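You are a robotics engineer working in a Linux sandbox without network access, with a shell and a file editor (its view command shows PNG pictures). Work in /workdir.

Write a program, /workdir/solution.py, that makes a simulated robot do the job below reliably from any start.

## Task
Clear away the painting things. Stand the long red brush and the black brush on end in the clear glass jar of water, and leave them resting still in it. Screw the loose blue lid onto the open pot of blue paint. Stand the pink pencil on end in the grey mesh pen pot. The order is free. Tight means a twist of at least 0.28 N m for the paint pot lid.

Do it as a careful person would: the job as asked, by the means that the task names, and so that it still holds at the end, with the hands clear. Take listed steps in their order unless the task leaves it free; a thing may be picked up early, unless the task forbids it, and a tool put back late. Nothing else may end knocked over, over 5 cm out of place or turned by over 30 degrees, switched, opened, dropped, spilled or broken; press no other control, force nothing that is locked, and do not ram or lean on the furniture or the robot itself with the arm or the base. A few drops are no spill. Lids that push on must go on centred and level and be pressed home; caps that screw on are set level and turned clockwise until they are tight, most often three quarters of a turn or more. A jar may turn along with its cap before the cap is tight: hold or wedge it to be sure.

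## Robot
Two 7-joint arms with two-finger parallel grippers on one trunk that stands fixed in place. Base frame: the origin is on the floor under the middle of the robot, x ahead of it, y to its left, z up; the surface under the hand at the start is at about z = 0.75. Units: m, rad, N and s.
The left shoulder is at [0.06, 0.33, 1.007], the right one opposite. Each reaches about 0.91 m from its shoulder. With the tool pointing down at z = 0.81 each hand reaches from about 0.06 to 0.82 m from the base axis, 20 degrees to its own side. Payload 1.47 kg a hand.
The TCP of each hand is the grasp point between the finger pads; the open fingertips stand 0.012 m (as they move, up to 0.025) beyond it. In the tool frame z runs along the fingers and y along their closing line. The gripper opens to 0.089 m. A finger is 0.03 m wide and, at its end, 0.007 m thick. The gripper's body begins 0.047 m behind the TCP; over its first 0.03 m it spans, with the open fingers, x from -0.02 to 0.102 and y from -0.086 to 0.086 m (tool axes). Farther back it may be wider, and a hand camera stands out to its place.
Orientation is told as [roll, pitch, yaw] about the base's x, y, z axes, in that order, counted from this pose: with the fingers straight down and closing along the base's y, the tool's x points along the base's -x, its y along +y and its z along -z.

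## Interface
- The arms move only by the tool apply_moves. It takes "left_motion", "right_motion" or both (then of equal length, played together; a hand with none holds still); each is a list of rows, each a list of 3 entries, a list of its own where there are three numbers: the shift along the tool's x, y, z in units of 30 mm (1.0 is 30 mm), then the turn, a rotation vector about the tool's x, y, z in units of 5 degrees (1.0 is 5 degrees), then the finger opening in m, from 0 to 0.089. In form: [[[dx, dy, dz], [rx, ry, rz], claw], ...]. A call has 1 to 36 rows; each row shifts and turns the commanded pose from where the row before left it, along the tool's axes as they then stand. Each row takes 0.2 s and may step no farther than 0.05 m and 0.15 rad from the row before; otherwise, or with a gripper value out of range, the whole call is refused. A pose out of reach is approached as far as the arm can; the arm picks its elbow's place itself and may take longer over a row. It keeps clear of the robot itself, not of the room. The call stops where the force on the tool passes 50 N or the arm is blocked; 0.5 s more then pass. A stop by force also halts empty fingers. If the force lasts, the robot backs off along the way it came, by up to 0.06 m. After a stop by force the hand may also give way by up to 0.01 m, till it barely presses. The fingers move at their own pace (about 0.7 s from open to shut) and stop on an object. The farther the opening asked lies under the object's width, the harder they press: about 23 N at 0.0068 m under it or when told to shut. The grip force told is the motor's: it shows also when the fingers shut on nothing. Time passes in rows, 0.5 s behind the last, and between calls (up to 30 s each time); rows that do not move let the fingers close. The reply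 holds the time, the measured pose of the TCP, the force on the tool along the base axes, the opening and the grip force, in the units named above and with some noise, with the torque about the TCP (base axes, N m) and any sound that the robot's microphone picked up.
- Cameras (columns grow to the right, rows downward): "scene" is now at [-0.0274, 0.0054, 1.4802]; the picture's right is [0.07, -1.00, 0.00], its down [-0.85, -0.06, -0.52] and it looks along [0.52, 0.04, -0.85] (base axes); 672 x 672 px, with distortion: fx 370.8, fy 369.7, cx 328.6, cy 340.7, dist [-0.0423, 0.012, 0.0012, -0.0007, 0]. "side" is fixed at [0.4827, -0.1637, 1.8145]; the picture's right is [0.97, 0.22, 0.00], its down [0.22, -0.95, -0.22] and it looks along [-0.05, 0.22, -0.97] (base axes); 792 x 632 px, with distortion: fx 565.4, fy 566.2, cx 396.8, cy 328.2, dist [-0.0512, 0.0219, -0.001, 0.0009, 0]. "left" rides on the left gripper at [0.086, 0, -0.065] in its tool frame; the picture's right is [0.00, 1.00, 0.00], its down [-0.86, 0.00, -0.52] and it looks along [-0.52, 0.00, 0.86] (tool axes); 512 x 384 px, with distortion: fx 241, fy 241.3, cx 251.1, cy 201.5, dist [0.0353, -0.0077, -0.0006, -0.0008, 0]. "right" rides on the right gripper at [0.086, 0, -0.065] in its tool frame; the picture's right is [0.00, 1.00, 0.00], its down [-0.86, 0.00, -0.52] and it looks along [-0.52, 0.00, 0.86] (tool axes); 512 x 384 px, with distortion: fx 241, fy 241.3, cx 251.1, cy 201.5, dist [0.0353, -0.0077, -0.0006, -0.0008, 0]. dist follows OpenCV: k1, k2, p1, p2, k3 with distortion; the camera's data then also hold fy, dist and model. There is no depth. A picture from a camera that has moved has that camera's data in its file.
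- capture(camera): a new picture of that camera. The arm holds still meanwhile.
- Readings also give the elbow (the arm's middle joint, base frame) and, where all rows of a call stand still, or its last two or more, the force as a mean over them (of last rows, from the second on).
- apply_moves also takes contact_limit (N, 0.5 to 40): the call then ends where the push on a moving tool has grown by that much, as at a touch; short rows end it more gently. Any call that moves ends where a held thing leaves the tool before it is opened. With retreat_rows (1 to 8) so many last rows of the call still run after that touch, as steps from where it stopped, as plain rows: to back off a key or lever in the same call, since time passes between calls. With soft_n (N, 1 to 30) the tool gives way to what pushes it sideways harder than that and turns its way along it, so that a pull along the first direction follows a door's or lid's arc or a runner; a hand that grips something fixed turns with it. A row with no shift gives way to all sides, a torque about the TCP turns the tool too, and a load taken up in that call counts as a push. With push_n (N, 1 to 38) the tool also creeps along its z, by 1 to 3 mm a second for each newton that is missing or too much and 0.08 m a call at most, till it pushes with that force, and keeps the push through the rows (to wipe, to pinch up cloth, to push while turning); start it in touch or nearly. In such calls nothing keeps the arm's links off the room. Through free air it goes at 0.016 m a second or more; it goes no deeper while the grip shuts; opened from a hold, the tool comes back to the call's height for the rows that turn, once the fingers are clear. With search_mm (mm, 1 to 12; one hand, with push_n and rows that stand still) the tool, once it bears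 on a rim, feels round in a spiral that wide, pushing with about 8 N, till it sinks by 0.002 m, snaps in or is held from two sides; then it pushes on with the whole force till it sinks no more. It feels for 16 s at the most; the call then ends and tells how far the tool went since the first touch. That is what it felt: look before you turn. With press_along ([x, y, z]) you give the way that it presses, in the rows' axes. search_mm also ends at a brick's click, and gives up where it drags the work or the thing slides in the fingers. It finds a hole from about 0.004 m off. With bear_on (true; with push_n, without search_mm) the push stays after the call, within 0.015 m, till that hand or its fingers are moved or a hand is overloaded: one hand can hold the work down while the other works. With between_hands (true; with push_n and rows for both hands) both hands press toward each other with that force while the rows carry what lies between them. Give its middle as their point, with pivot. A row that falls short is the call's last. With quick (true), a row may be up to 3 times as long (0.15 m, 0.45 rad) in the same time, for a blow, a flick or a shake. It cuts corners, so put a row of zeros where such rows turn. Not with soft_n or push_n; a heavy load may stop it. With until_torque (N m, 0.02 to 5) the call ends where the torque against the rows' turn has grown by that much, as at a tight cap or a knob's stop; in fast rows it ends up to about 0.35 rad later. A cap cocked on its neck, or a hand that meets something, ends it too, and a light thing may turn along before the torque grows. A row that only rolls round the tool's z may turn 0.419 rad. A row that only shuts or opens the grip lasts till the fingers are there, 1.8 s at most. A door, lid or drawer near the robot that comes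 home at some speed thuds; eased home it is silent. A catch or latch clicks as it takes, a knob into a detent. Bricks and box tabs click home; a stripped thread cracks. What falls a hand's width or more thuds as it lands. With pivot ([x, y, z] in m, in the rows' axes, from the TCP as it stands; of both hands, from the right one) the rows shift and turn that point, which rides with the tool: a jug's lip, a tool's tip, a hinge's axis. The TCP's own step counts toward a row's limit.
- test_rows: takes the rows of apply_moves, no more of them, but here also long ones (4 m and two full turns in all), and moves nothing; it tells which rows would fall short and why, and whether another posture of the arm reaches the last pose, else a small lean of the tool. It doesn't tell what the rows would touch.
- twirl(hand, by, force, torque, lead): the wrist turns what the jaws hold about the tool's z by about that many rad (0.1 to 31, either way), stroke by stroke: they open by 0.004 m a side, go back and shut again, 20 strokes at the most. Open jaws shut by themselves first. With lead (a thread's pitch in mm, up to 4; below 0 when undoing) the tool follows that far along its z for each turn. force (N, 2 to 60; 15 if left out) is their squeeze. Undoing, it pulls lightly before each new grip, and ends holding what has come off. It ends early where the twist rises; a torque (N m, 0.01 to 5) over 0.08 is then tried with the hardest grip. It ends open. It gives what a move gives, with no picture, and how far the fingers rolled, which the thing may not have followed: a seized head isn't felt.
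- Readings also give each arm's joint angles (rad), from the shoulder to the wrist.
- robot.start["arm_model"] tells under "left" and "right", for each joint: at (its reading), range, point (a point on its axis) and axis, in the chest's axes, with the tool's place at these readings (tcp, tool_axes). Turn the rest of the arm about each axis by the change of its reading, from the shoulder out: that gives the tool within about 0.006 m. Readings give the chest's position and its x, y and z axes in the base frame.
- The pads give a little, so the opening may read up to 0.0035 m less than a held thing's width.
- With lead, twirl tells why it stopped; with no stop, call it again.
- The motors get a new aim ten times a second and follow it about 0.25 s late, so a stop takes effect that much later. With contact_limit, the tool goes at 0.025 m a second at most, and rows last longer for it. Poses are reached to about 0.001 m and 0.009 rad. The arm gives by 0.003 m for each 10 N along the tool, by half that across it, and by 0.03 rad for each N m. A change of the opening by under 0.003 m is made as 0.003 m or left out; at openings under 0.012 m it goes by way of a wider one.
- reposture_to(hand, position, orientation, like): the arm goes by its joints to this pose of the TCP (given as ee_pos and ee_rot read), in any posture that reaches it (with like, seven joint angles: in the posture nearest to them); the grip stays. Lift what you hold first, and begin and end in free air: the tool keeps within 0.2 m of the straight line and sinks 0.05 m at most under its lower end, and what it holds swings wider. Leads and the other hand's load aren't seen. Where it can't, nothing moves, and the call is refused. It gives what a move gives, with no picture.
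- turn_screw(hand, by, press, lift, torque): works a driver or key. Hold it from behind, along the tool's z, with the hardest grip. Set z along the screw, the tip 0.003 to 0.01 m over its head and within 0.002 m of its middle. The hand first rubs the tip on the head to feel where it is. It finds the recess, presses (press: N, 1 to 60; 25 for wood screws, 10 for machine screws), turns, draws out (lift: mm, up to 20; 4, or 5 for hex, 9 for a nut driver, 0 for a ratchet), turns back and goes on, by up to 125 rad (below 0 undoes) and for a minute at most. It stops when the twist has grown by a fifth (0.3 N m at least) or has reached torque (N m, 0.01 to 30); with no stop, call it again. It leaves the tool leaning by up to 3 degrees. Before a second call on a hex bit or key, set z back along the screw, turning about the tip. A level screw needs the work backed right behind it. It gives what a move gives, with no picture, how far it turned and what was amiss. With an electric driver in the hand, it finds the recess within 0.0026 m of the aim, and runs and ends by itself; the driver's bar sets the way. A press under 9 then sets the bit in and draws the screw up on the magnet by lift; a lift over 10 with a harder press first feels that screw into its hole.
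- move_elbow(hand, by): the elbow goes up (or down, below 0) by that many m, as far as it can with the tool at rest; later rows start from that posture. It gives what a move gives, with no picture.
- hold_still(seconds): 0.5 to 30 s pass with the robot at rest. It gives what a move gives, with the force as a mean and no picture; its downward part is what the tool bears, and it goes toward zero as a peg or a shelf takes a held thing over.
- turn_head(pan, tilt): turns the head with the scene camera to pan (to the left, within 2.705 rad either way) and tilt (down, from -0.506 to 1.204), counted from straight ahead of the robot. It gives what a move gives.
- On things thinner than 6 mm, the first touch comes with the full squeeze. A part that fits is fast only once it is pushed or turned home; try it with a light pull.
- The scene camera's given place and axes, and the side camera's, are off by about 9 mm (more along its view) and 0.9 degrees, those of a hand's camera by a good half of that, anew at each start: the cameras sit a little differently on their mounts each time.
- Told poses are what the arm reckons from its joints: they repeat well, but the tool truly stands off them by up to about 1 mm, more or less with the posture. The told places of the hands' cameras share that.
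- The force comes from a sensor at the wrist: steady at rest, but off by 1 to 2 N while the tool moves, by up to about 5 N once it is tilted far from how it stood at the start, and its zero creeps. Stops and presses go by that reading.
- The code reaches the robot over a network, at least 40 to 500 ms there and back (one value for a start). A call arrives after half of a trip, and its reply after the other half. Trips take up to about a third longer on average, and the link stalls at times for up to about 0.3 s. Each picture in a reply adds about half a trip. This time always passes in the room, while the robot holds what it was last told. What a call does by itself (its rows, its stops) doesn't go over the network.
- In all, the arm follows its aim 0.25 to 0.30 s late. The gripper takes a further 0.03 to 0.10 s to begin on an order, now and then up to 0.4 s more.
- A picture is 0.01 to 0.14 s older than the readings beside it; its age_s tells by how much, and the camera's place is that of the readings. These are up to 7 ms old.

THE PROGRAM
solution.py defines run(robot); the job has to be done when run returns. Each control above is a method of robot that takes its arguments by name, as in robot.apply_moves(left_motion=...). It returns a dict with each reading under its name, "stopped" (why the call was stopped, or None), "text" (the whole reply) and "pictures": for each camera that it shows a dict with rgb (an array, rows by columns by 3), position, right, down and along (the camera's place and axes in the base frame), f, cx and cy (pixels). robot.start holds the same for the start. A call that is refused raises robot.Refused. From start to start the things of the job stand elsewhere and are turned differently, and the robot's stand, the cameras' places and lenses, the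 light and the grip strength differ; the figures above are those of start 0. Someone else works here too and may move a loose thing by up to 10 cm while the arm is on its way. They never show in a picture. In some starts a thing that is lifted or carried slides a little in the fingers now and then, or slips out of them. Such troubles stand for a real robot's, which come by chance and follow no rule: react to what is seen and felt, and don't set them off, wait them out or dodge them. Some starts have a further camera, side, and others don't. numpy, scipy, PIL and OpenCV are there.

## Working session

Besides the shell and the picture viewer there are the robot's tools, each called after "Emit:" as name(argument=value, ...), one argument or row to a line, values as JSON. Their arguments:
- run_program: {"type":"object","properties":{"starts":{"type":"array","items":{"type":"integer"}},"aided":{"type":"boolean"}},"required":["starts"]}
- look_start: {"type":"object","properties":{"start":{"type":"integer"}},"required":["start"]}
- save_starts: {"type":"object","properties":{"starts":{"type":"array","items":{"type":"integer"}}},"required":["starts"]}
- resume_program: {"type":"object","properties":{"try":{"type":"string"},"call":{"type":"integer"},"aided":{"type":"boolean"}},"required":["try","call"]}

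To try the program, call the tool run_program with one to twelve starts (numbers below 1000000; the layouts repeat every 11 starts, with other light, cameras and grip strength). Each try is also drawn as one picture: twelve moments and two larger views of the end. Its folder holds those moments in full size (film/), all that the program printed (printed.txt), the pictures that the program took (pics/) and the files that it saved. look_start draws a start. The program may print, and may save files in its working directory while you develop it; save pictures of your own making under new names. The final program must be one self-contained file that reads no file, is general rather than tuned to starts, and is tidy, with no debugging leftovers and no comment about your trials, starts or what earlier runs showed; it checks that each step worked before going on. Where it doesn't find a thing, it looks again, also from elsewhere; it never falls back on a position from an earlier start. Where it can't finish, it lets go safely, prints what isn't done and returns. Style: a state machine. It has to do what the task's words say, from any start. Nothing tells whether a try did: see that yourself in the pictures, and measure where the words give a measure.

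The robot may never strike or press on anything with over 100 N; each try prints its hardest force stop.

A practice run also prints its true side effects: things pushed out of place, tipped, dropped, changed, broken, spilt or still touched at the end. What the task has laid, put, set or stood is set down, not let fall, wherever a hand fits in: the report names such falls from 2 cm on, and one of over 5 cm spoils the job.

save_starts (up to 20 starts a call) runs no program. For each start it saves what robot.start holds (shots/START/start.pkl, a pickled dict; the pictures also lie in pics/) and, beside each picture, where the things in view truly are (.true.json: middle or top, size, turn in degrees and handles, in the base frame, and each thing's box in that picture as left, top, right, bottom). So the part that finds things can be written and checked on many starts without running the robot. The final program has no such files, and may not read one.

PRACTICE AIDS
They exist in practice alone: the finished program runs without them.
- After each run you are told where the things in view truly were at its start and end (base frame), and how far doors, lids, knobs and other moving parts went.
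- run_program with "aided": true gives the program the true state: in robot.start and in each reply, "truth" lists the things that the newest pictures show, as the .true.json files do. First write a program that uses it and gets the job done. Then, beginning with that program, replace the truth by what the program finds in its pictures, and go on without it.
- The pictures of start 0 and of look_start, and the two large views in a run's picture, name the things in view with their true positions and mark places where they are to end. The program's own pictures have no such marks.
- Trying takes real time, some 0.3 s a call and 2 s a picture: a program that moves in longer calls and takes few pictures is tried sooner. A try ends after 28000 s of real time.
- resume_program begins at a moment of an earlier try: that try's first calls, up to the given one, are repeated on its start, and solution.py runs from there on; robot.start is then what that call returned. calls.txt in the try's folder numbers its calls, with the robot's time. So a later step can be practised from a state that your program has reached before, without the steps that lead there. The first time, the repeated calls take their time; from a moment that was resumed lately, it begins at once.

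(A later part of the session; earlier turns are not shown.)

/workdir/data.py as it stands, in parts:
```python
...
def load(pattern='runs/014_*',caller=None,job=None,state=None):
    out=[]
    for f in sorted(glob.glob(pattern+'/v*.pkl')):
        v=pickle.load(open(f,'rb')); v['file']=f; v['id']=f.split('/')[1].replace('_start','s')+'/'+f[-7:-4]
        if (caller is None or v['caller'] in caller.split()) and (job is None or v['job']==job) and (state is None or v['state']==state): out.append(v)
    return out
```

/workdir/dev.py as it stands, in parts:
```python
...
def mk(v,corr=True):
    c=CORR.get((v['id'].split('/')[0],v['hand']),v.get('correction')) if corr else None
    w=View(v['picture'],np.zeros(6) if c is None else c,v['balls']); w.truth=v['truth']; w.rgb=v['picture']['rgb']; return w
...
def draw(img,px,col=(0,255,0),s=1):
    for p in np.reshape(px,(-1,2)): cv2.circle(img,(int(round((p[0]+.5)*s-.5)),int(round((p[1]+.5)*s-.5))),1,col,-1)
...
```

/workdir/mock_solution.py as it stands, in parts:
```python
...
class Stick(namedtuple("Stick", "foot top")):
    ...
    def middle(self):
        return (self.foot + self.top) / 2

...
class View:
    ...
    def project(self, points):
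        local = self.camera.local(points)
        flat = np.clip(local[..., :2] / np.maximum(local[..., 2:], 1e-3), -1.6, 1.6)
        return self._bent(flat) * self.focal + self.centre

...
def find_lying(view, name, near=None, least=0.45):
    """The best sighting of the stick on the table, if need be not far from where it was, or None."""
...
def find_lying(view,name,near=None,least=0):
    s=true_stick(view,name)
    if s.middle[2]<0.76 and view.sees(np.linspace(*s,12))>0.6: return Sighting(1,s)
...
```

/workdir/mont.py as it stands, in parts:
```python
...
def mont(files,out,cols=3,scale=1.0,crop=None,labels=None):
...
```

```bash
cd /workdir && ls runs/020_start39 | head -20; grep -v '   view' runs/020_start39/log.txt | cut -c1-220 | sed -n 1,140p
```

```text
calls.txt
film
film.png
log.txt
pics
printed.txt
solution.py
v000.pkl
v001.pkl
v002.pkl
v003.pkl
v004.pkl
v005.pkl
v006.pkl
v007.pkl
v008.pkl
v009.pkl
v010.pkl
v011.pkl
v012.pkl
   0.0 CALIBRATE None call 0 cpu 0
   9.0    plan look at the lid left n 35 rank 0 cost 0.24 route 0.00 [0.5535 0.0967 0.905 ]
  18.6        fit_mount [ 0.5  3.2 -6.9] [-0.17  0.07  0.22]
  26.8    plan look at the lid right n 37 rank 0 cost 0.82 route 0.00 [0.5485 0.1092 0.905 ]
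  36.6        fit_mount [ 7.4 -0.1  1.3] [-0.79  0.1   0.24]
  36.6 SURVEY None call 30 cpu 2
  52.0    scene jar [ 0.534 -0.192] pen pot [ 0.608 -0.412] open pot [ 0.529 -0.03 ] lid [0.55  0.099] | pencil [ 0.752 -0.224] black brush [ 0.517 -0.507] red brush [0.657 0.194]
  52.0 CHOOSE None call 40 cpu 8
  52.0 TAKE_STICK pencil call 40 cpu 8
  60.8    plan reach the pencil right n 4 rank 0 cost 0.98 route 0.32 [0.126 0.    0.    0.   ]
  60.8        refresh pencil True pencil [1.  1.7 0. ]
  71.8        touch sank 13.7 calls 3 F [-0.3 -0.2  2.1] at [-23.8  -9.5]
  74.7 STAND_STICK pencil call 50 cpu 9
  79.1    plan the pen pot right n 97 rank 0 cost 1.80 route 1.45 [5.236 0.    0.   ]
  82.6    plan look at the pen pot left n 1 rank 0 cost 3.34 route 2.23 [ 0.6554 -0.2252  1.0031]
  82.6        find_held 0.64 foot-guess [ 2.7  0.  -0.5] err [ 0.6  0.3 -1.6]
  82.6        refresh pen pot True pen pot [-0.1  0.7]
  85.3    sound 59 heard: thud
  86.5 !! Setback('injected over40')
  86.5 RECOVER pencil call 59 cpu 11
  91.7 CALIBRATE pencil call 63 cpu 11
  91.7 SURVEY pencil call 63 cpu 11
 113.9    scene jar [ 0.534 -0.192] pen pot [ 0.608 -0.412] open pot [ 0.528 -0.03 ] lid [0.549 0.099] | pencil [ 0.674 -0.534] black brush [ 0.515 -0.507] red brush [0.655 0.194]
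 113.9 CHOOSE pencil call 75 cpu 24
 113.9 TAKE_STICK pencil call 75 cpu 24
 125.9    plan reach the pencil right n 4 rank 0 cost 3.07 route 2.09 [0.132 1.    0.    0.   ]
 125.9        refresh pencil True pencil [130.2 -96.3   0. ]
 125.9    noplan reach the pencil 2 [-0.013, -0.008] [0.0652]
 125.9 !! Setback('found no way to reach the pencil')
 125.9 RECOVER pencil call 78 cpu 24
 134.2 CALIBRATE pencil call 83 cpu 24
 134.2 SURVEY pencil call 83 cpu 24
 152.0    scene jar [ 0.534 -0.192] pen pot [ 0.608 -0.412] open pot [ 0.529 -0.03 ] lid [0.551 0.099] | pencil [0.636 0.194] black brush [ 0.516 -0.507] red brush [0.657 0.193]
 152.0 CHOOSE pencil call 93 cpu 31
 152.0 TAKE_STICK pencil call 93 cpu 31
 164.5    plan reach the pencil left n 8 rank 0 cost 2.72 route 1.88 [0.132  1.     0.2094 0.    ]
 164.5        refresh pencil True pencil [ 2.1 -0.1  0. ]
 173.9        touch sank 12.9 calls 3 F [-0.7 -0.2  2.3] at [-22.7  -4.5]
 176.7 STAND_STICK pencil call 104 cpu 31
 176.7    noplan the pen pot 0 [] []
 176.7 !! Setback('found no way to the pen pot')
 176.7 RECOVER pencil call 104 cpu 33
 186.6    plan lay the pencil down left n 32 rank 0 cost 1.87 route 1.67 [0.5    0.27   0.9005]
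 186.6        refresh None False
 197.5 CALIBRATE pencil call 114 cpu 34
 197.5 SURVEY pencil call 114 cpu 34
 213.3    scene jar [ 0.534 -0.192] pen pot [ 0.608 -0.412] open pot [ 0.529 -0.03 ] lid [0.551 0.099] | pencil [ 0.673 -0.54 ] black brush [ 0.516 -0.507] red brush [0.564 0.309]
 213.3 CHOOSE pencil call 123 cpu 40
 213.3 TAKE_STICK black brush call 123 cpu 40
 224.1    plan reach the black brush right n 6 rank 0 cost 0.87 route 0.00 [0.116 0.    0.    0.   ]
 224.1        refresh black brush True pencil [138.  -93.8   0. ] black brush [ 2.2 -1.3  0. ]
 233.9        touch sank 13.1 calls 3 F [0.3 1.1 2.5] at [-0.  11.1]
 236.7 STAND_STICK black brush call 133 cpu 40
 236.7    refused reposture_to it found no way there; nothing moved
 241.8    sound 137 heard: thud
 243.0    noplan the jar 89 [0.119, 0.119, 0.119, 0.121, 0.119, 0.119] [0.1197]
 243.0 !! Setback('injected swing95')
 243.0 RECOVER black brush call 137 cpu 41
 247.7 CALIBRATE black brush call 141 cpu 41
 247.7 SURVEY black brush call 141 cpu 41
 268.8    scene jar [ 0.534 -0.193] pen pot [ 0.608 -0.413] open pot [ 0.529 -0.03 ] lid [0.549 0.1  ] | pencil [ 0.678 -0.537] black brush [ 0.545 -0.168]UP red brush [0.564 0.309]
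 268.8 CHOOSE black brush call 153 cpu 54
 268.8 TAKE_STICK red brush call 153 cpu 54
 282.8    plan reach the red brush left n 6 rank 0 cost 0.38 route 0.00 [0.126 0.    0.    0.   ]
 282.8        refresh red brush True red brush [ 2.3 -3.8  0. ]
 292.1        touch sank 13.9 calls 3 F [-0.5 -1.4  2.3] at [-36.  12.]
 294.9 STAND_STICK red brush call 164 cpu 54
 300.8    sound 167 heard: thud
 302.0    noplan the jar 28 [0.079, 0.071, 0.078, 0.075, 0.066, 0.078] [0.0744]
 302.0 !! Setback('injected swing85')
 302.0 RECOVER red brush call 167 cpu 55
 306.4 CALIBRATE red brush call 171 cpu 55
 306.4 SURVEY red brush call 171 cpu 55
 327.3    scene jar [ 0.534 -0.193] pen pot [ 0.608 -0.412] open pot [ 0.529 -0.03 ] lid [0.55  0.099] | pencil [ 0.673 -0.539] black brush [ 0.544 -0.171]UP red brush [ 0.555 -0.213]UP
 327.3 CHOOSE red brush call 182 cpu 68
 327.3 TAKE_STICK pencil call 182 cpu 68
 327.3    noplan reach the pencil 2 [0.002, -0.003] [0.1041]
 327.3 !! Setback('found no way to reach the pencil')
 327.3 RECOVER pencil call 182 cpu 68
 340.1 CALIBRATE pencil call 186 cpu 68
 340.1 SURVEY pencil call 186 cpu 68
 356.4    scene jar [ 0.534 -0.193] pen pot [ 0.608 -0.412] open pot [ 0.529 -0.031] lid [0.549 0.099] | pencil [ 0.673 -0.539] black brush [ 0.544 -0.175]UP red brush [ 0.556 -0.213]UP
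 356.4 CHOOSE pencil call 196 cpu 73
 356.4 FINISH pencil call 196 cpu 73
 356.4 RECOVER pencil call 196 cpu 73
 372.8 END cpu 73
```

```bash
cd /workdir && cat dev.py data.py sumry.sh mockall.sh; cat mock.py | head -120
```

```text
import glob,pickle,os,sys,time
for f in sorted(glob.glob('/workdir/src/*.py')): exec(compile(open(f).read(),f,'exec'))
from data import load
from mont import mont
np.set_printoptions(precision=4, suppress=True, linewidth=160)
CORR=pickle.load(open('/workdir/corr.pkl','rb')) if os.path.exists('/workdir/corr.pkl') else {}
def mk(v,corr=True):
    c=CORR.get((v['id'].split('/')[0],v['hand']),v.get('correction')) if corr else None
    w=View(v['picture'],np.zeros(6) if c is None else c,v['balls']); w.truth=v['truth']; w.rgb=v['picture']['rgb']; return w
def grey(a,lo,hi): return np.repeat((np.clip((a-lo)/(hi-lo),0,1)*255).astype(np.uint8)[...,None],3,2)
def draw(img,px,col=(0,255,0),s=1):
    for p in np.reshape(px,(-1,2)): cv2.circle(img,(int(round((p[0]+.5)*s-.5)),int(round((p[1]+.5)*s-.5))),1,col,-1)
def crop(w,centre,half,s,pts=(),img=None):
    c=np.round(w.project(np.array(centre))).astype(int); im=np.pad(w.rgb if img is None else img,((400,400),(400,400),(0,0)))
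    c=np.clip(c,-200,[700,580])
    im=cv2.resize(im[c[1]+400-half:c[1]+400+half,c[0]+400-half:c[0]+400+half],None,fx=s,fy=s,interpolation=cv2.INTER_CUBIC)
    for px,col in pts: draw(im,px-c+half,col,s)
    return im
def true_lying(t,name):
    if t is None or t['foot_top_z'][1]>0.765: return None
    d=heading(rad(t['yaw']))*STICKS[name].length/2; c=at_height(t['centre'],STICKS[name].radius)
    return Stick(c+d,c-d)
np.set_printoptions(legacy='1.25')
import glob,pickle,numpy as np
def load(pattern='runs/014_*',caller=None,job=None,state=None):
    out=[]
    for f in sorted(glob.glob(pattern+'/v*.pkl')):
        v=pickle.load(open(f,'rb')); v['file']=f; v['id']=f.split('/')[1].replace('_start','s')+'/'+f[-7:-4]
        if (caller is None or v['caller'] in caller.split()) and (job is None or v['job']==job) and (state is None or v['state']==state): out.append(v)
    return out
#!/bin/bash
# ./sumry.sh TRY : setbacks and retries of each start
for d in runs/$1_start*; do echo "== $d seats $(grep -c 'refresh open pot' $d/log.txt) looks $(grep -c 'plan look at the \(jar\|pen\)' $d/log.txt) surveys $(grep -c '^ *[0-9.]* SURVEY' $d/log.txt) $(grep END $d/log.txt)"; grep -E '!!|sound|noplan|none|refused|SHIFT' $d/log.txt | cut -c1-170; done
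#!/bin/bash
# mockall.sh seeds... : random layouts
export OMP_NUM_THREADS=1
OUT=mock_solution.py ./build.sh trace stub >/dev/null
echo "$@" | tr ' ' '\n' | xargs -P2 -I{} sh -c 'o=$(timeout 500 python3 mock.py {} 2>&1 | grep -v "^done\|is tight" | sort | uniq -c | tail -6); n=$(grep -c SHIFT_S mock/{}/log.txt); m=$(grep -c SHIFT_P mock/{}/log.txt); p=$(grep "noplan\|MOCK" mock/{}/log.txt | head -1| cut -c1-110); echo "{}: $(echo "$o" | tr -s " " | tr "\n" ";") shifts $n/$m $p"'
"""Kinematic mock: python3 mock.py seed ; uses OUT=mock_solution.py ./build.sh trace stub"""
import sys,os,pickle,json,math,copy,time,numpy as np
seed=int(sys.argv[1]); st=seed%11
os.makedirs(f'mock/{seed}',exist_ok=True); src=open('mock_solution.py').read().replace("pickle.dump(d,open('v%03d.pkl'%v.n,'wb')); ","")
start=pickle.load(open(f'shots/{st}/start.pkl','rb'))
os.chdir(f'mock/{seed}'); G={}; exec(compile(src,'/workdir/mock_solution.py','exec'),G); globals().update({k:v for k,v in G.items() if not k.startswith('__')})
BOX={'red brush':(-.08,.15,0.05,.3),'jar':(-.07,.2,-.33,0),'black brush':(-.1,.15,-.63,-.25),'pot':(-.08,.2,-.25,.03),'pencil':(.12,.23,-.36,-.15),'pen pot':(-.085,.1,-.55,-.25)}
GAP=float(os.environ.get('GAP',.03)); SPREAD=float(os.environ.get('SPREAD',0))
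INV={v:k for k,v in NAMES.items()}
class Mock:
    class Refused(Exception): pass
    def __init__(s):
        s.start=start; s.t=0; b=Body(s); s.k={n:a.kinematics for n,a in b.arms.items()}; s.q={n:a.posture for n,a in b.arms.items()}
        s.pose={n:a.pose for n,a in b.arms.items()}; s.w={n:.089 for n in HANDS}; s.held={}; s.ang=0; s.tw=0; s.th={}
        r=np.random.default_rng(seed); lid=np.array([r.choice([.45,.5,.55]),r.choice([.1,.15,.2])]); DEV['lid0']=lid; s.edge=lid[0]-.125; s.out=[]
        s.th={'lid':at_height(lid,.006)[None]}
        f=lambda n,a:(np.linspace(a[0],a[-1],12)[:,:2],{'jar':.033,'pen pot':.04,'pot':.026,'lid':.024}.get(n,.004))
        for n in r.permutation(list(BOX)):
            for _ in range(5000):
                xy=lid+[r.uniform(*BOX[n][:2]),r.uniform(*BOX[n][2:])]+heading(r.uniform(0,7))[:2]*r.uniform(0,SPREAD)
                if n in STICKS: d=heading(r.uniform(0,7))*STICKS[n].length/2; c=at_height(xy,STICKS[n].radius); new=np.array([c+d,c-d])
                else: new=at_height(xy,{'jar':.044,'pen pot':.049,'pot':.025}[n])[None]
                a,ra=f(n,new)
                if a[:,0].min()-ra>s.edge and a[:,0].max()+ra<lid[0]+.3 and all(np.linalg.norm(a[:,None]-f(o,v)[0],axis=-1).min()>ra+f(o,v)[1]+GAP for o,v in s.th.items()): break
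            s.th[str(n)]=new
    def rep(s,stopped=None):
        r={'stopped':stopped,'text':'','time':s.t}
        for n in HANDS:
            r.update({n+'_ee_pos':s.pose[n].p,n+'_ee_rot':Rotation.from_matrix(s.pose[n].R@TOOL_DOWN).as_euler('xyz'),n+'_opening':s.w[n],n+'_joint angles':s.q[n],n+'_contact_force':np.zeros(3),
              n+'_ft_torque':np.array([0,0,s.tw*(1 if s.held.get(n,[0])[0]=='lid' else -1)*(len(s.held)==2)])})
        return r
    def step(s,P,r): return Pose(P.world(np.array(r[0])*.03),P.R@rotation(np.array(r[1])*rad(5)))
    def ik(s,n,P,q):
        q,ok=s.k[n].solve(P.p[None],P.R[None],q[None],10); return q[0],ok[0]
    def test_rows(s,**kw):
        n=list(kw)[0][:-7]; P,q=s.pose[n],s.q[n]
        for r in kw[n+'_motion']:
            P=s.step(P,r); q,ok=s.ik(n,P,q)
            if not ok: return {'text':'would fall short'}
        return {'text':'ok'}
    def put(s,n,P):
        if n in s.held and s.held[n][0]=='lid':
            s.ang-=math.degrees(rotation_vector(P.R@s.pose[n].R.T)[2])*s.onpot(); s.tw=.05+.022*max(0,s.ang-250)
        s.pose[n]=P
        if n in s.held and s.held[n][0]=='pot' and len(s.held)==1:
            new=P.world(s.held[n][1])
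            if s.onpot(): s.th['lid']=s.th['lid']+new-s.th['pot']
            s.th['pot']=new
        if n in s.held and s.held[n][0]!='pot':
            s.th[s.held[n][0]]=P.world(s.held[n][1])
            if s.held[n][0]=='lid' and s.ang>20: s.th['lid']=s.th['pot']+[0,0,.026-min(s.ang,250)/250*.003]
    def onpot(s): return np.linalg.norm(s.th['lid']-s.th['pot'])<.028
    def apply_moves(s,contact_limit=None,**kw):
        key=[k for k in kw if k.endswith('_motion')][0]; n=key[:-7]; assert 1<=len(kw[key])<=36
        for r in kw[key]:
            assert np.linalg.norm(r[0])*.03<=.05 and np.linalg.norm(r[1])*rad(5)<=.1501,r
            s.t+=.2; P=s.step(s.pose[n],r); q,ok=s.ik(n,P,s.q[n])
            if not ok: log('   MOCK short'); return s.rep()
            s.q[n]=q; h=s.held.get(n,[None])[0]; down=P.p[2]<s.pose[n].p[2]-1e-5; s.put(n,P)
            gap=(place_balls(hand_balls(round(s.w[n],3)),*P)@[0,0,1,-1]).min()-TABLE
            if h in STICKS: gap=min(gap,s.th[h][:,2].min()-TABLE-.004)
            if h=='pot': gap=min(gap,s.th[h][0,2]-.775)
            if h=='lid': gap=min(gap,s.th[h][0,2]-(.801 if np.linalg.norm((s.th[h]-s.th['pot'])[0,:2])<.003 else .756))
            if contact_limit and down and gap<-1e-4: s.put(n,P.shifted(-gap*UP)); return s.rep('as much as was asked')
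            if r[2]>s.w[n]+1e-4:
                s.w[n]=r[2]
                if h in STICKS:
                    f,t=s.th[h]
                    if t[2]-f[2]>.05:
                        v=STICKS[h].vessel; c=s.th[v][0]; u=unit((t-f)*[1,1,0]); k=ROUNDS[v]; assert np.linalg.norm((f-c)[:2])<k.bore
                        f=at_height(c,.006)-u*(k.bore-.004); s.th[h]=np.array([f,f+unit(at_height(c,k.height)+u*(k.bore-.004)-f)*STICKS[h].length])
                s.held.pop(n,None)
            elif r[2]<s.w[n] and not h:
                tip=P.world([0,0,.018]); w=r[2]
                for m,v in s.th.items():
                    wd={'lid':.0476,'pot':.0504}.get(m) or (m in STICKS and 2*STICKS[m].radius)
                    d=segment_distance(tip,*v) if m in STICKS else np.linalg.norm(v[0]-tip)
                    if wd and wd>r[2] and d<.018 and n not in s.held: s.held[n]=(m,P.local(v)); w=wd
                s.w[n]=w
        s.t+=.7; return s.rep()
    def reposture_to(s,hand,position,orientation,like):
        P=Pose(np.array(position),Rotation.from_euler('xyz',orientation).as_matrix()@TOOL_DOWN); s.t+=1+np.abs(s.q[hand]-like).max(); s.sweep(hand,like); s.q[hand]=np.array(like); s.put(hand,P); return s.rep()
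    def sweep(s,n,like):
        if n in s.held:
            _,_,p,R=s.k[n].forward(np.linspace(s.q[n],like,40)); m=p+R@s.held[n][1].mean(0)
            s.out+=list(np.column_stack([m[:,0]-s.edge,m[:,1],m[:,2]-TABLE])[::max(1,int(2/np.abs(s.q[n]-like).max()))])
    def hold_still(s,seconds): s.t+=seconds; return s.rep()
    def capture(s,camera):
        P=s.pose[camera]; C=P.R@CAMERA_AXES; pic=dict(start['pictures'][camera],position=P.world(CAMERA_PLACE),right=C[:,0],down=C[:,1],along=C[:,2]); T=[]
        for n,v in s.th.items():
            d=v[0]-v[-1]; T.append(dict(ends=v,name=INV[n],centre=v.mean(0).round(4),yaw=math.degrees(math.atan2(d[1],d[0])),tilt=math.degrees(math.atan2(abs(d[2]),np.hypot(*d[:2])))))
        return {'pictures':{camera:pic},'truth':T,'text':''}
t0=time.time(); M=Mock(); L0={n:v[:,:2].round(2).tolist() for n,v in M.th.items()}; G['run'](M); log(L0); o=np.array(M.out or [[1,0,0]])
print('seed',seed,'cpu %.0f'%(time.time()-t0),'over edge %d/%d min %.2f y %.2f z %.2f'%((o[:,0]<0.02).sum(),len(o),o[:,0].min(),np.abs(o[:,1]).max(),o[:,2].max()))
```

```bash
cd /workdir && grep -n 'view' runs/020_start39/log.txt | sed -n 17,45p | cut -c1-100; cat src/40_view.py src/55_stickfinding.py src/57_reading.py; cat mont.py
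```

```text
27:  60.8    view 16 right reach_for call 43
33:  82.6    view 17 left look_across call 55
41:  96.9    view 18 left look_down call 66
42:  99.2    view 19 left look_down call 68
43: 104.4    view 20 right look_down call 71
44: 106.6    view 21 right look_down call 73
45: 113.9    view 22 right look_down call 75
50: 125.9    view 23 right reach_for call 78
57: 141.2    view 24 left look_down call 86
58: 143.9    view 25 left look_down call 88
59: 149.7    view 26 right look_down call 91
60: 152.0    view 27 right look_down call 93
65: 164.5    view 28 left reach_for call 97
73: 186.6    view 29 left lay_down call 110
77: 199.1    view 30 left look_down call 116
78: 203.1    view 31 left look_down call 118
79: 210.3    view 32 right look_down call 121
80: 213.3    view 33 right look_down call 123
85: 224.1    view 34 right reach_for call 126
96: 252.6    view 35 left look_down call 144
97: 254.3    view 36 left look_down call 146
98: 258.9    view 37 right look_down call 149
99: 261.4    view 38 right look_down call 151
100: 268.8    view 39 right look_down call 153
105: 282.8    view 40 left reach_for call 157
115: 309.4    view 41 left look_down call 173
116: 312.1    view 42 left look_down call 175
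117: 316.8    view 43 right look_down call 178
118: 319.8    view 44 right look_down call 180
# ----------------------------------------------------------------------------- pictures

Sighting = namedtuple("Sighting", "score place")
Tint = namedtuple("Tint", "mask image")
COARSE = 4
# A shade tells how much lighter, bluer and pinker than the wood something is; so much it varies on one thing.
SHADE_SPREAD = np.array([0.3, 0.13, 0.08])
GLARE = np.array([0.6, 0.45, 0.0]) / SHADE_SPREAD
SHADOW = np.array([-0.8, -0.15, 0.0]) / SHADE_SPREAD


class View:
    """A picture from a hand's camera, its colours told relative to the wood of the table."""

    def __init__(self, picture, correction, robot_balls):
        self.focal = np.array([picture["f"], picture.get("fy", picture["f"])])
        self.centre = np.array([picture["cx"], picture["cy"]])
        self.distortion = np.array(picture.get("dist", np.zeros(5)), float)
        axes = np.column_stack([picture["right"], picture["down"], picture["along"]])
        self.told = Pose(np.array(picture["position"]), Rotation.from_matrix(axes).as_matrix())
        self.camera = corrected(self.told, correction)
        colour = cv2.GaussianBlur(np.asarray(picture["rgb"], np.float32), (0, 0), 0.6)
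        self.size = np.array(colour.shape[1::-1])
        self.grid = np.moveaxis(np.mgrid[:self.size[1]:COARSE, :self.size[0]:COARSE][::-1], 0, -1) + COARSE // 2
        self.robot_depth = ball_depth(self.camera.p, self.rays(self.grid), robot_balls)
        logs = np.log(colour + 8.0)
        red, green, blue = np.moveaxis(logs - self._wood(logs), 2, 0)
        shades = np.dstack([(red + green + blue) / 3, blue - red, 0.55 * red - green + 0.45 * blue])
        self.shades = (shades / SHADE_SPREAD).astype(np.float32)
        light, cool, rosy = np.moveaxis(cv2.GaussianBlur(shades, (0, 0), 0.9), 2, 0)
        blueness = (colour[..., 2] - colour[..., 0]) / 100
        self.saturation = 100 * blueness / (colour[..., 2] + colour[..., 0] + 16)
        self.shaded_paint = (0.45 * colour[..., 2] - colour[..., 0]) / 60
        self.tints = {
            "paint": Tint((cool > 0.72) | (blueness > 0.45), blueness),
            "grey": Tint((np.abs(cool - 0.5) < 0.25) & (np.abs(rosy) < 0.05), cool / 0.3),
            "water": Tint((np.abs(cool - 0.35) < 0.3) & (rosy < -0.008), (cool - 10 * rosy - 0.2 * light) / 0.4),
        }

    def _wood(self, logs):
        spots, logs = self.on_level(self.grid, 0.0), logs[COARSE // 2::COARSE, COARSE // 2::COARSE]
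        table = (np.abs(spots[..., 0] - 0.65) < 0.2) & (np.abs(spots[..., 1]) < 0.6) & np.isinf(self.robot_depth)
        brown = table & (logs[..., 0] - logs[..., 2] > 0.2)
        logs = logs[brown] if brown.sum() > 100 else logs.reshape(-1, 3)
        return np.median(logs - logs[:, 1:2], axis=0) + np.median(logs[:, 1])

    def _bent(self, flat):
        x, y = flat[..., 0], flat[..., 1]
        k1, k2, p1, p2, k3 = self.distortion
        r2 = x * x + y * y
        radial = 1 + r2 * (k1 + r2 * (k2 + r2 * k3))
        return np.stack([x * radial + 2 * p1 * x * y + p2 * (r2 + 2 * x * x),
                         y * radial + p1 * (r2 + 2 * y * y) + 2 * p2 * x * y], axis=-1)

    def rays(self, pixels):
        flat = bent = (pixels - self.centre) / self.focal
        for _ in range(5):
            flat = flat + bent - self._bent(flat)
        return unit(np.concatenate([flat, np.ones_like(flat[..., :1])], axis=-1)) @ self.camera.R.T

    def on_level(self, pixels, height):
        """Where the pixels' rays meet the level at that height over the table."""
        rays = self.rays(pixels)
        return self.camera.p + rays * (TABLE + height - self.camera.p[2]) / np.minimum(rays[..., 2:], -1e-3)

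    def project(self, points):
        local = self.camera.local(points)
        flat = np.clip(local[..., :2] / np.maximum(local[..., 2:], 1e-3), -1.6, 1.6)
        return self._bent(flat) * self.focal + self.centre

    def shows(self, points, pixels):
        """Whether the points, at these pixels, lie in the picture and in front of the robot."""
        inside = np.clip(pixels, 2, self.size - 3)
        cells = (inside / COARSE).astype(int)
        return np.all(inside == pixels, axis=-1) & (
            np.linalg.norm(points - self.camera.p, axis=-1) < self.robot_depth[cells[..., 1], cells[..., 0]])

    def spots(self, mask, height):
        """The places over the table, at that height, where the mask is set."""
        chosen = sample(mask, self.grid).astype(bool) & np.isinf(self.robot_depth)
        spots = self.on_level(self.grid, height)[chosen]
        return spots[on_table(spots)]


def glaring(shade):
    return shade + 0.25 * (GLARE - shade)


def on_table(points):
    return (np.abs(points[..., 0] - 0.58) < 0.25) & (np.abs(points[..., 1]) < 0.68)


def corrected(camera, correction):
    """The camera shifted and turned from its told place to where it truly sits."""
    return Pose(camera.world(correction[:3]), camera.R @ rotation(correction[3:]))


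def sample(image, pixels):
    """The image between its pixels."""
    count = pixels.size // 2
    places = np.resize(pixels.astype(np.float32), (count // 1000 + 1, 1000, 2))
    values = cv2.remap(image.astype(np.float32, copy=False), places, None, cv2.INTER_LINEAR, None, cv2.BORDER_REPLICATE)
    return values.reshape(-1, *image.shape[2:])[:count].reshape(pixels.shape[:-1] + image.shape[2:])


def ball_depth(eye, rays, balls):
    """How far each ray goes till it meets one of the balls."""
    centres = balls[:, :3] - eye
    along = rays @ centres.T
    hit = (np.sum(centres ** 2, axis=1) - along ** 2 < (balls[:, 3] + 0.002) ** 2) & (along > 0)
    return np.where(hit, along, np.inf).min(axis=-1, initial=np.inf)


def unseen(tool, points, balls):
    """Which of the points the camera of a hand at that pose would miss, past the picture's edge or behind a ball."""
    camera = Pose(tool.world(CAMERA_PLACE), tool.R @ CAMERA_AXES)
    local = camera.local(points)
    return (np.any(np.abs(local[:, :2]) > local[:, 2:] * (0.95, 0.7), axis=1)
            | (ball_depth(camera.p, unit(points - camera.p), balls) < np.linalg.norm(local, axis=1)))


def viewpoint(target, distance, elevation, azimuth, roll):
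    """The tool pose from which the camera has the target a little above its picture's middle."""
    along = -(math.cos(elevation) * heading(azimuth) + math.sin(elevation) * UP)
    camera = tool_axes(along, heading(azimuth + math.pi / 2)) @ rotation([0, 0, roll]) @ rotation([rad(-7), 0, 0])
    R = camera @ CAMERA_AXES.T
    return Pose(target - distance * along - R @ CAMERA_PLACE, R)
# ----------------------------------------------------------------------- finding sticks

SHADES = {"pink": (0.03, 0.09, 0.42), "red": (-0.5, -0.43, 0.41), "black": (-0.88, 0.31, 0.01),
          "metal": (-0.15, 0.29, 0.0), "hair": (-0.47, -0.34, -0.04)}
Pattern = namedtuple("Pattern", "places radii shades weights")


def pattern(name, parts):
    """Probes along a stick's parts, and past its ends, where nothing like its handle may be.

    A part has a start and an end (shares of the length), a radius at each (shares of the largest) and a shade."""
    length, radius = STICKS[name].length, STICKS[name].radius
    rows = [(place * length, size * radius, *SHADES[shade], 1.0) for start, end, first, last, shade in parts
            for place, size in np.linspace((start, first), (end, last), 1 + math.ceil((end - start) * length / 0.005))]
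    rows += [(place, *rows[-1][1:5], -1.0) for past in (0.003, 0.008, 0.014) for place in (-past, length + past)]
    rows = np.array(rows)
    return Pattern(rows[:, 0], rows[:, 1], rows[:, 2:5] / SHADE_SPREAD, rows[:, 5] / np.sum(rows[:, 5] > 0))


def brush_parts(handle):
    return ((0.04, 0.10, 0.4, 0.6, "hair"), (0.125, 0.24, 0.6, 0.72, "metal"),
            (0.26, 0.39, 0.8, 1.0, handle), (0.415, 0.99, 1.0, 0.42, handle))


PATTERNS = {
    "pencil": pattern("pencil", ((0.013, 0.027, 0.15, 0.2, "pink"), (0.127, 0.987, 1.0, 1.0, "pink"))),
    "black brush": pattern("black brush", brush_parts("black")),
    "red brush": pattern("red brush", brush_parts("red")),
}


def is_red(shades):
    return shades[..., 2:] > 0.4 * SHADES["red"][2] / SHADE_SPREAD[2]


def stick_match(view, name, feet, directions, flipped=False):
    """How much better a stick in each of these places explains the picture than its surroundings do; 1 at most."""
    places, radii, shades, weights = PATTERNS[name]
    points = feet[:, None] + (STICKS[name].length - places if flipped else places)[:, None] * directions[:, None]
    pixels = view.project(points)
    normals = unit(view.project(points + 0.001 * directions[:, None]) - pixels)[..., ::-1] * (-1, 1)
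    half = (radii * view.focal[0] / np.maximum(view.camera.local(points)[..., 2], 0.03))[..., None]
    inside, left, right = sample(view.shades, pixels + np.multiply.outer((0, -1, 1), (1.15 * half + 3) * normals))
    shown = view.shows(points, pixels)
    if name == "black brush":
        # The red brush may lean right beside it or in front of it.
        left, right = np.where(is_red(left), right, left), np.where(is_red(right), left, right)
        shown &= ~is_red(inside)[..., 0]
    cover = erf(half / 1.9)
    expected = cover * shades + (1 - cover) * (left + right) / 2
    dim = expected + 0.7 * cover * np.abs(directions[:, None, 2:]) * SHADOW
    within = np.minimum(*(segment_distance(inside, expected, lit) for lit in (glaring(expected), dim))) ** 2
    without = segment_distance(inside, left, right) ** 2
    doubt = 1.2 + 0.5 * np.sum((left - right) ** 2, axis=-1)
    evidence = np.maximum((without - within) / (without + within + doubt), np.where(weights > 0, -0.3, 0.0))
    return (evidence * shown) @ weights


def stick_sighting(name, scores, feet, directions):
    k = scores.argmax()
    return Sighting(scores[k], Stick(feet[k], feet[k] + STICKS[name].length * directions[k]))


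def handle_spots(view, name):
    """Places on the table where something narrow has the handle's shade, the likeliest first."""
    shade = PATTERNS[name].shades[-1]
    likeness = 1 - segment_distance(cv2.blur(view.shades, (2, 2)), shade, glaring(shade)) / np.linalg.norm(shade)
    narrow = cv2.morphologyEx(np.maximum(likeness, 0), cv2.MORPH_TOPHAT, np.ones((17, 17)))
    pixels = np.argwhere(narrow > 0.3)[np.argsort(-narrow[narrow > 0.3]), ::-1]
    spots = view.on_level(pixels, STICKS[name].radius)
    spots = spots[on_table(spots) & view.shows(spots, pixels)]
    return spots[np.sort(np.unique(np.round(spots / 0.006), axis=0, return_index=True)[1])]


def find_lying(view, name, near=None, least=0.45):
    """The best sighting of the stick on the table, if need be not far from where it was, or None."""
    def lying(rows):
        directions = np.column_stack([np.cos(rows[:, 2]), np.sin(rows[:, 2]), np.zeros(len(rows))])
        middles = np.column_stack([rows[:, :2], np.full(len(rows), TABLE + 0.85 * STICKS[name].radius)])
        return middles - directions * STICKS[name].length / 2, directions

    def match(rows):
        feet, directions = lying(rows)
        return stick_match(view, name, feet, directions) * on_table(rows)

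    spots = handle_spots(view, name)
    if near is not None:
        spots = spots[segment_distance(spots, *near) < FARTHEST_MOVE]
    if not len(spots):
        return None
    rows = np.array([(*spot[:2], angle) for spot in spots[:250] for angle in around(6)])
    _, rows = climb(match, best_few(match(rows), rows, (0.015, 0.015, 0.3), 8), (0.0015, 0.0015, 0.025), 4)
    rows = np.array([(x + by * math.cos(angle), y + by * math.sin(angle), angle + turn) for x, y, angle in rows
                     for by in np.arange(-0.09, 0.09, 0.002) for turn in (0, math.pi)])
    scores, rows = climb(match, best_few(match(rows), rows, (0.004, 0.004, 0.1), 6), (0.001, 0.001, 0.012), 6)
    seen = stick_sighting(name, scores, *lying(rows))
    return seen if seen.score > least else None


def standing_match(views, name, feet, directions):
    """The views' sum of stick_match. The pencil may stand on either end."""
    return np.max([sum(stick_match(view, name, feet, directions, flipped) for view in views)
                   for flipped in (False, True)[:1 + STICKS[name].either_end]], axis=0)


def find_standing(views, name, xy, least=0.25):
    """The stick as it best fits all the views if it stands in its vessel at that place, or None."""
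    vessel = ROUNDS[STICKS[name].vessel]
    room = vessel.bore - 0.5 * STICKS[name].radius

    def standing(rows):
        offsets = rows.reshape(-1, 2, 2)
        offsets = room * offsets / np.maximum(np.linalg.norm(offsets, axis=2, keepdims=True), 1.0)
        feet, mouths = (at_height(xy, height) + offsets[:, k] @ np.eye(3)[:2]
                        for k, height in enumerate((vessel.floor, vessel.height)))
        return feet, unit(mouths - feet)

    def match(rows):
        feet, directions = standing(rows)
        return standing_match(views, name, feet, directions) - 0.2 * (directions[:, 2] - 0.85)

    feet = np.vstack([ring(0.0, 1.0, 24), ring(0.0, 0.6, 14), ring(0.0, 0.25, 5)])[:, :2]
    rows = np.array([(*foot, *mouth) for foot in feet for mouth in ring(0.0, 0.95, 60)[:, :2]])
    scores, rows = climb(match, best_few(match(rows), rows, 0.3, 6), (0.12, 0.12, 0.07, 0.07), 6)
    seen = stick_sighting(name, scores, *standing(rows))
    return seen if seen.score > least else None


def find_held(view, name, tool, guess, flipped, least=0.17):
    """The stick between the fingers of the hand at that pose, in its tool frame, or None. It may have slid."""
    def held(rows):
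        directions = np.column_stack([np.cos(rows[:, 0]), np.zeros(len(rows)), np.sin(rows[:, 0])])
        return np.outer(rows[:, 1], UP) - rows[:, 2:] * directions, directions

    def match(rows):
        feet, directions = held(rows)
        return (stick_match(view, name, tool.world(feet), directions @ tool.R.T, flipped)
                - 0.5 * np.linalg.norm(feet - guess.foot, axis=1))

    grip = -guess.foot[0] / guess.direction[0]
    rows = np.array([(angle, depth, grip) for angle in np.radians(np.arange(-60, 61, 1.5))
                     for depth in np.arange(0.0, 0.029, 0.002)])
    _, rows = climb(match, best_few(match(rows), rows, (0.1, 0.006, 1), 5), (0.015, 0.001, 0), 3)
    rows = np.vstack([rows + (0, 0, by) for by in np.arange(-0.03, 0.031, 0.002)])
    scores, rows = climb(match, best_few(match(rows), rows, (0.05, 0.004, 0.004), 4), (0.01, 0.001, 0.001), 5)
    seen = stick_sighting(name, scores, *held(rows))
    return seen if seen.score > least else None
# --------------------------------------------------------------------- reading the table


def agreed(sightings):
    """The best of the sightings of a round thing that most views agree with."""
    sightings = list(filter(None, sightings))
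    return best(Sighting(seen.score + sum(other.score for other in sightings
                                          if np.linalg.norm(other.place - seen.place) < 0.02), seen.place)
                for seen in sightings)


def still_there(view, name, xy):
    """A sighting, however faint, of the round thing at the very place where it was, or None."""
    seen = None if xy is None else find_round(view, name, xy, 0.35)
    return seen if seen and np.linalg.norm(seen.place - xy) < 0.008 else None


def read_rounds(views, known):
    """The places of the round things. The paint pot is either closed or open with its lid apart."""
    found = {name: seen for name in ROUNDS
             if (seen := agreed(find_round(view, name) or still_there(view, name, known.get(name)) for view in views))}
    scores = Counter({name: seen.score for name, seen in found.items()})
    ruled_out = ("lid", "open pot") if scores["closed pot"] > scores["lid"] + scores["open pot"] else ("closed pot",)
    return {name: seen.place for name, seen in found.items() if name not in ruled_out}


def lies_free(stick, rounds):
    """What seems to lie through a vessel is a standing stick, seen from above."""
    return all(segment_distance(at_height(xy, 0.0), *stick) > ROUNDS[name].radius - 0.004
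               for name, xy in rounds.items())


def read_stick(views, name, rounds):
    """The stick, lying or standing in its vessel, whichever fits all the views better. None if neither fits."""
    sightings = filter(None, (find_lying(view, name) for view in views))
    seen = best(seen for seen in sightings if lies_free(seen.place, rounds))
    if seen:
        total = sum(stick_match(view, name, seen.place.foot[None], seen.place.direction[None])[0] for view in views)
        seen = Sighting(max(seen.score, total), seen.place)
    if STICKS[name].vessel in rounds:
        seen = best([seen, find_standing(views, name, rounds[STICKS[name].vessel])])
    return seen


class Clutter:
    """A map of whatever is on the table and is neither wood nor a thing of the job."""
    CELL = 0.005
    CORNER = np.array([NEAR_EDGE, -0.7])

    def __init__(self, views, scene):
        cells = np.moveaxis(np.mgrid[:280, :100][::-1], 0, -1) * self.CELL + self.CORNER
        points = np.dstack([cells, np.full(cells.shape[:2], TABLE)])
        seen = np.zeros(cells.shape[:2], bool)
        bare = scene.clearance(np.pad(points, ((0, 0), (0, 0), (0, 1)))[..., None, :], ("table",)) < 0.008
        for view in views:
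            pixels = view.project(points)
            shades = sample(cv2.GaussianBlur(view.shades, (0, 0), 1.0), pixels)
            behind = np.isfinite(ball_depth(view.camera.p, unit(points - view.camera.p), scene.balls()))
            shown = view.shows(points, pixels) & ~behind
            seen |= shown
            for light in (SHADOW, 0.5 * GLARE):
                bare |= shown & (segment_distance(shades, 0.0, light) < 0.9)
        odd = cv2.morphologyEx((seen & ~bare).astype(np.uint8), cv2.MORPH_OPEN, np.ones((2, 2)))
        self.distances = self.CELL * np.minimum(cv2.distanceTransform(1 - odd, cv2.DIST_L2, 3), 100)

    def distance(self, points):
        outside = np.maximum(NEAR_EDGE - points[..., 0], 0.0)
        return sample(self.distances, (points[..., :2] - self.CORNER) / self.CELL) + outside
import sys
from PIL import Image, ImageDraw
def mont(files,out,cols=3,scale=1.0,crop=None,labels=None):
    ims=[]
    for f in files:
        im=Image.open(f).convert('RGB') if isinstance(f,str) else Image.fromarray(f)
        if crop: im=im.crop(crop)
        if scale!=1: im=im.resize((int(im.width*scale),int(im.height*scale)),Image.LANCZOS)
        ims.append(im)
    w=max(i.width for i in ims);h=max(i.height for i in ims)
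    rows=(len(ims)+cols-1)//cols
    M=Image.new('RGB',(w*cols,h*rows))
    for k,i in enumerate(ims):
        M.paste(i,((k%cols)*w,(k//cols)*h))
        t=labels[k] if labels else (files[k][-40:] if isinstance(files[k],str) else str(k))
        ImageDraw.Draw(M).text(((k%cols)*w+3,(k//cols)*h+3),t,fill=(255,255,0))
    M.save(out)
if __name__=='__main__':
    mont(sys.argv[4:],sys.argv[1],int(sys.argv[2]),float(sys.argv[3]))
```

```bash
cd /workdir && cat src/50_finding.py; cat v/t_survey.py
```

```text
# ---------------------------------------------------------------------------- searching

FARTHEST_MOVE = 0.13


def best(sightings):
    return max(filter(None, sightings), key=lambda seen: seen.score, default=None)


def climb(score, starts, steps, rounds):
    """Pattern search from each start (a row of numbers), in shrinking steps. Returns the scores and the rows."""
    moves = np.array(list(itertools.product(*[(0, -step, step) if step else (0,) for step in steps])))
    for k in range(rounds):
        trials = starts[:, None] + moves * 0.7 ** k
        scores = score(trials.reshape(-1, len(steps))).reshape(len(starts), -1)
        starts = trials[np.arange(len(starts)), scores.argmax(axis=1)]
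    return scores.max(axis=1), starts


def best_few(scores, rows, apart, count):
    """The rows with the best scores that lie apart from each other."""
    chosen = []
    while len(chosen) < count and len(rows):
        chosen.append(rows[scores.argmax()])
        others = np.any(np.abs(rows - chosen[-1]) > apart, axis=1)
        scores, rows = scores[others], rows[others]
    return np.array(chosen)


# ------------------------------------------------------------------ finding round things

# A face is a level disc at a height. Its near edge shows a skirt lower, and is not always a sharp one.
Face = namedtuple("Face", "colour radius height skirt sharp_all_round")
FACES = {
    "jar": Face("water", 0.0300, 0.045, 0.002, True),
    "pen pot": Face("grey", 0.0412, 0.010, 0.006, True),
    "open pot": Face("paint", 0.0239, 0.039, 0.006, False),
    "closed pot": Face("paint", 0.0238, 0.0533, 0.020, False),
    "lid": Face("paint", 0.0238, 0.0113, 0.0094, True),
}
LID_IN_FINGERS = FACES["lid"]._replace(radius=0.0236, skirt=0.011)
LID_IN_FINGERS_ON_POT = FACES["closed pot"]._replace(radius=0.0232)
SPOKES = ring(np.zeros(3), 1.0, 48)
MOUNT_SPREAD = np.array([0.002] * 3 + [0.003] * 3)
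Rim = namedtuple("Rim", "offsets edges normals")
Fit = namedtuple("Fit", "score place rim")
Disc = namedtuple("Disc", "centre tilt")


def outline(view, face, centres, spokes):
    """The outline of a face round the middles of its top, and which of its points are on the near side."""
    points = centres[..., None, :] + face.radius * spokes
    near = np.sum(spokes * (view.camera.p - points), axis=-1) > 0
    return points - near[..., None] * face.skirt * UP, near


def face_contrast(view, face, centres, gap):
    """How well the face stands out at each of the centres, measured a gap inside and outside of its outline."""
    points, _ = outline(view, face, centres, SPOKES[::2])
    pixels = view.project(points)
    step = gap / face.radius * (pixels - pixels.mean(axis=-2, keepdims=True))
    coloured, image = view.tints[face.colour]
    falls = np.tanh(sample(image, pixels - step) - sample(image, pixels + step))
    return np.mean(view.shows(points, pixels) * sample(coloured, pixels - step) * falls, axis=-1)


def find_edges(image, pixels, normals, reach):
    """The outermost steep fall of the image along each normal: where it is and how deep."""
    steps = np.arange(-reach - 2.5, reach + 2.6, 0.5)
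    profile = sample(image, pixels[:, None] + steps[:, None] * normals[:, None])
    falls, steps = profile[:, :-2] - profile[:, 2:], steps[1:-1]
    inner = falls[:, 4:-4]
    steep = (inner >= 0.5 * inner.max(axis=1, keepdims=True)) & (inner >= falls[:, 3:-5])
    peaks = len(steps) - 5 - steep[:, ::-1].argmax(axis=1)
    window = np.abs(np.arange(len(steps)) - peaks[:, None]) <= 4
    weights = np.maximum(falls - 0.3 * falls[np.arange(len(falls)), peaks][:, None], 1e-9) * window
    return pixels + normals * (weights @ steps / weights.sum(axis=1))[:, None], np.sum(falls * window, axis=1) / 2


def rim_misses(view, rim, centre):
    return np.sum((view.project(centre + rim.offsets) - rim.edges) * rim.normals, axis=1)


def fit_face(view, face, centre, free=np.eye(3)[:2], in_hand=False):
    """Fits the face's outline to the picture's edges by moving it in the free directions.

    Returns the share of the outline that fits, the middle of the face's top and the edges found."""
    coloured, image = view.tints[face.colour]
    for reach in (5, 3, 2):
        points, near = outline(view, face, centre, SPOKES)
        pixels = view.project(points)
        normals = unit(view.project(points + 0.001 * np.cross(UP, SPOKES)) - pixels)[:, ::-1] * (-1, 1)
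        edges, falls = find_edges(image, pixels, normals, reach)
        if face.colour == "paint":
            edges[near], falls[near] = find_edges(view.shaded_paint, pixels[near], normals[near], reach)
        wanted = ~near | face.sharp_all_round
        shown = wanted & (view.shows(points, pixels) | in_hand)
        good = shown & (falls > (0.2 if in_hand else 0.4)) & (sample(coloured, edges - 2.5 * normals) > 0.3)
        rim = Rim((points - centre)[good], edges[good], normals[good])
        if good.sum() < 10:
            return Fit(0.0, centre, rim)
        fit = least_squares(lambda by: rim_misses(view, rim, centre + by @ free), np.zeros(len(free)),
                            x_scale=0.001, loss="cauchy", f_scale=0.5)
        centre = centre + fit.x @ free
    fitting = np.abs(fit.fun) < (0.8 if face.colour == "paint" else 1.2)
    return Fit(fitting.sum() / max(shown.sum(), 0.85 * wanted.sum()), centre, rim)


def evenness(view, centre):
    """About 1 on the lid, either side up, and much less on the open pot, whose clear neck breaks the blue."""
    blue = sample(view.saturation, view.project(centre + np.linspace(0.013, 0.0205, 8)[:, None, None] * SPOKES))
    return np.percentile(blue.min(axis=0) / np.maximum(blue.max(axis=0), 0.05), 40)


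def is_hollow(view, centre):
    """Whether the lid lies open side up: then its rim is lighter than the wall inside, most of the way round."""
    rings = view.project(centre + np.linspace(0.0225, 0.016, 10)[:, None, None] * SPOKES)
    light = sample(view.shades[..., 0], rings) * SHADE_SPREAD[0]
    return np.median(light[:2].mean(axis=0) - light[3:].min(axis=0)) > 0.25


def is_right_blue(view, name, centre):
    """Tells the lid, the open pot and the closed pot apart, by their heights and their tops."""
    height = fit_face(view, FACES[name], centre, np.eye(3)).place[2]
    if abs(height - centre[2]) > 0.003 + 0.03 * np.linalg.norm(view.camera.p - centre):
        return False
    return evenness(view, centre) < 0.8 if name == "open pot" else evenness(view, centre) > 0.64


def find_round(view, name, near=None, least=0.55):
    """The best sighting of the round thing, if need be not far from where it was, or None."""
    face = FACES[name]
    spots = view.spots(cv2.blur(view.tints[face.colour].mask.astype(np.float32), (15, 15)) > 0.2, face.height)
    if near is not None:
        spots = spots[np.linalg.norm(spots[:, :2] - near, axis=1) < FARTHEST_MOVE]
    if not len(spots):
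        return None
    spots = best_few(face_contrast(view, face, spots, 0.006), spots, 0.02, 5)
    if near is not None:
        spots = np.vstack([spots, at_height(near, face.height)])
    contrasts, spots = climb(lambda trials: face_contrast(view, face, trials, 0.003), spots, (0.003, 0.003, 0), 5)
    fits = [fit_face(view, face, spot) for spot in spots[contrasts > 0.15]]
    return best(Sighting(fit.score, fit.place[:2]) for fit in fits
                if fit.score > least and (face.colour != "paint" or is_right_blue(view, name, fit.place)))


def fit_lid(view, guess, face):
    """The middle of the lid's top and the lid's tilt, seen from close by. None if it is not near the guess."""
    starts = guess + np.array(list(itertools.product((-0.008, 0.0, 0.008), repeat=3)))
    _, starts = climb(lambda trials: face_contrast(view, face, trials, 0.003), starts, (0.002,) * 3, 4)
    starts = np.vstack([guess, best_few(face_contrast(view, face, starts, 0.0015), starts, 0.003, 3)])
    fit = best(fit_face(view, face, start, np.eye(3), in_hand=True) for start in starts)
    if fit.score < 0.55 or np.linalg.norm(fit.place - guess) > 0.02:
        return None

    def misses(trial):
        tilted = fit.rim._replace(offsets=fit.rim.offsets @ rotation([*trial[3:], 0]).T)
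        return np.append(rim_misses(view, tilted, trial[:3]), trial[3:] / rad(3))

    tilted = least_squares(misses, [*fit.place, 0, 0], x_scale=[0.001] * 3 + [0.02] * 2, loss="cauchy", f_scale=0.5).x
    return Disc(fit.place + (ROUNDS["lid"].height - FACES["lid"].height) * UP, np.linalg.norm(tilted[3:]))


def fit_mount(views, lid):
    """How the camera sits off its told place, from views of the lid. None if they do not agree."""
    face, rims = FACES["lid"], []
    for view in views:
        spots = view.spots(view.tints["paint"].mask, face.height)
        spots = spots[np.linalg.norm(spots[:, :2] - lid, axis=1) < 0.04]
        if not len(spots):
            return None
        fit = fit_face(view, face, spots[face_contrast(view, face, spots, 0.004).argmax()], np.eye(3))
        if fit.score < 0.7:
            return None
        rims.append(fit.rim)

    def misses(trial):
        for view in views:
            view.camera = corrected(view.told, trial[:6])
        top = at_height(trial[6:], face.height)
        return np.concatenate([*(rim_misses(view, rim, top) for view, rim in zip(views, rims)),
                               trial[:6] / MOUNT_SPREAD])

    fit = least_squares(misses, [0] * 6 + [*lid], x_scale=[*MOUNT_SPREAD, 0.004, 0.004], loss="soft_l1")
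    return fit.x[:6] if np.std(fit.fun) < 1.0 else None
import sys; sys.path.insert(0,'/workdir')
from dev import *
import re
# usage: t_survey.py PATTERN [names] [maxsurveys]
def surveys(pattern,most=99):
    for d in sorted(glob.glob(pattern)):
        V={int(v['id'][-3:]):v for v in load(d,state='survey')}
        cur=[];n=0
        for l in open(d+'/log.txt'):
            if ' SURVEY ' in l: cur=[]
            m=re.search(r'view (\d+) ',l)
            if m and int(m[1]) in V: cur.append(V[int(m[1])])
            if '   scene ' in l and cur:
                n+=1
                if n<=most: yield cur
if __name__=='__main__':
    names=sys.argv[2].split(',') if len(sys.argv)>2 else list(STICKS)
    for S in surveys(sys.argv[1],int(sys.argv[3]) if len(sys.argv)>3 else 99):
        W=[mk(v) for v in S[:4]]; T={}
        for w in W: T.update(w.truth)
        found={name: agreed(find_round(view, name) for view in W) for name in ROUNDS}
        rounds=read_rounds(W,S[0]["rounds"]); out=[]
        for name in names:
            ly=best(s for s in filter(None,(find_lying(w,name,None,0.2) for w in W)) if lies_free(s.place,rounds))
            st=STICKS[name].vessel in rounds and find_standing(W,name,rounds[STICKS[name].vessel],-9)
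            t=T.get(name); up=t and t['centre'][2]>.8
            out.append('%s%s ly %.2f st %.2f%s'%(name[:3],'?' if not t else ' UP ' if up else ' dn ',ly.score if ly else 0,st.score if st else 0,' e%.0f'%(1e3*np.linalg.norm((st if up else ly).place.middle-t['centre'])) if t and (st if up else ly) else ''))
        print(S[0]['id'],' '.join('%s %.1f'%(n[:4],s.score) for n,s in found.items() if s),'|',' | '.join(out),flush=True)
```

```bash
cd /workdir && cat > v/m5.py <<'E'
import sys; sys.path.insert(0,'/workdir')
from dev import *
V={int(v['id'][-3:]):v for v in load('runs/020_start39')}
ims=[];lab=[]
for n in (21,23,25,27,28,34):
    w=mk(V[n]); im=w.rgb.copy()
    s=find_lying(w,'pencil',None,0.1)
    if s: draw(im,w.project(np.array(s.place)))
    ims.append(im); lab.append('%d %s %s'%(n,s and round(s.score,2),s and s.place.middle[:2]))
mont(ims,'v/a.png',3,1.0,labels=lab)
E
python3 v/m5.py
```

```text
(no output)
```

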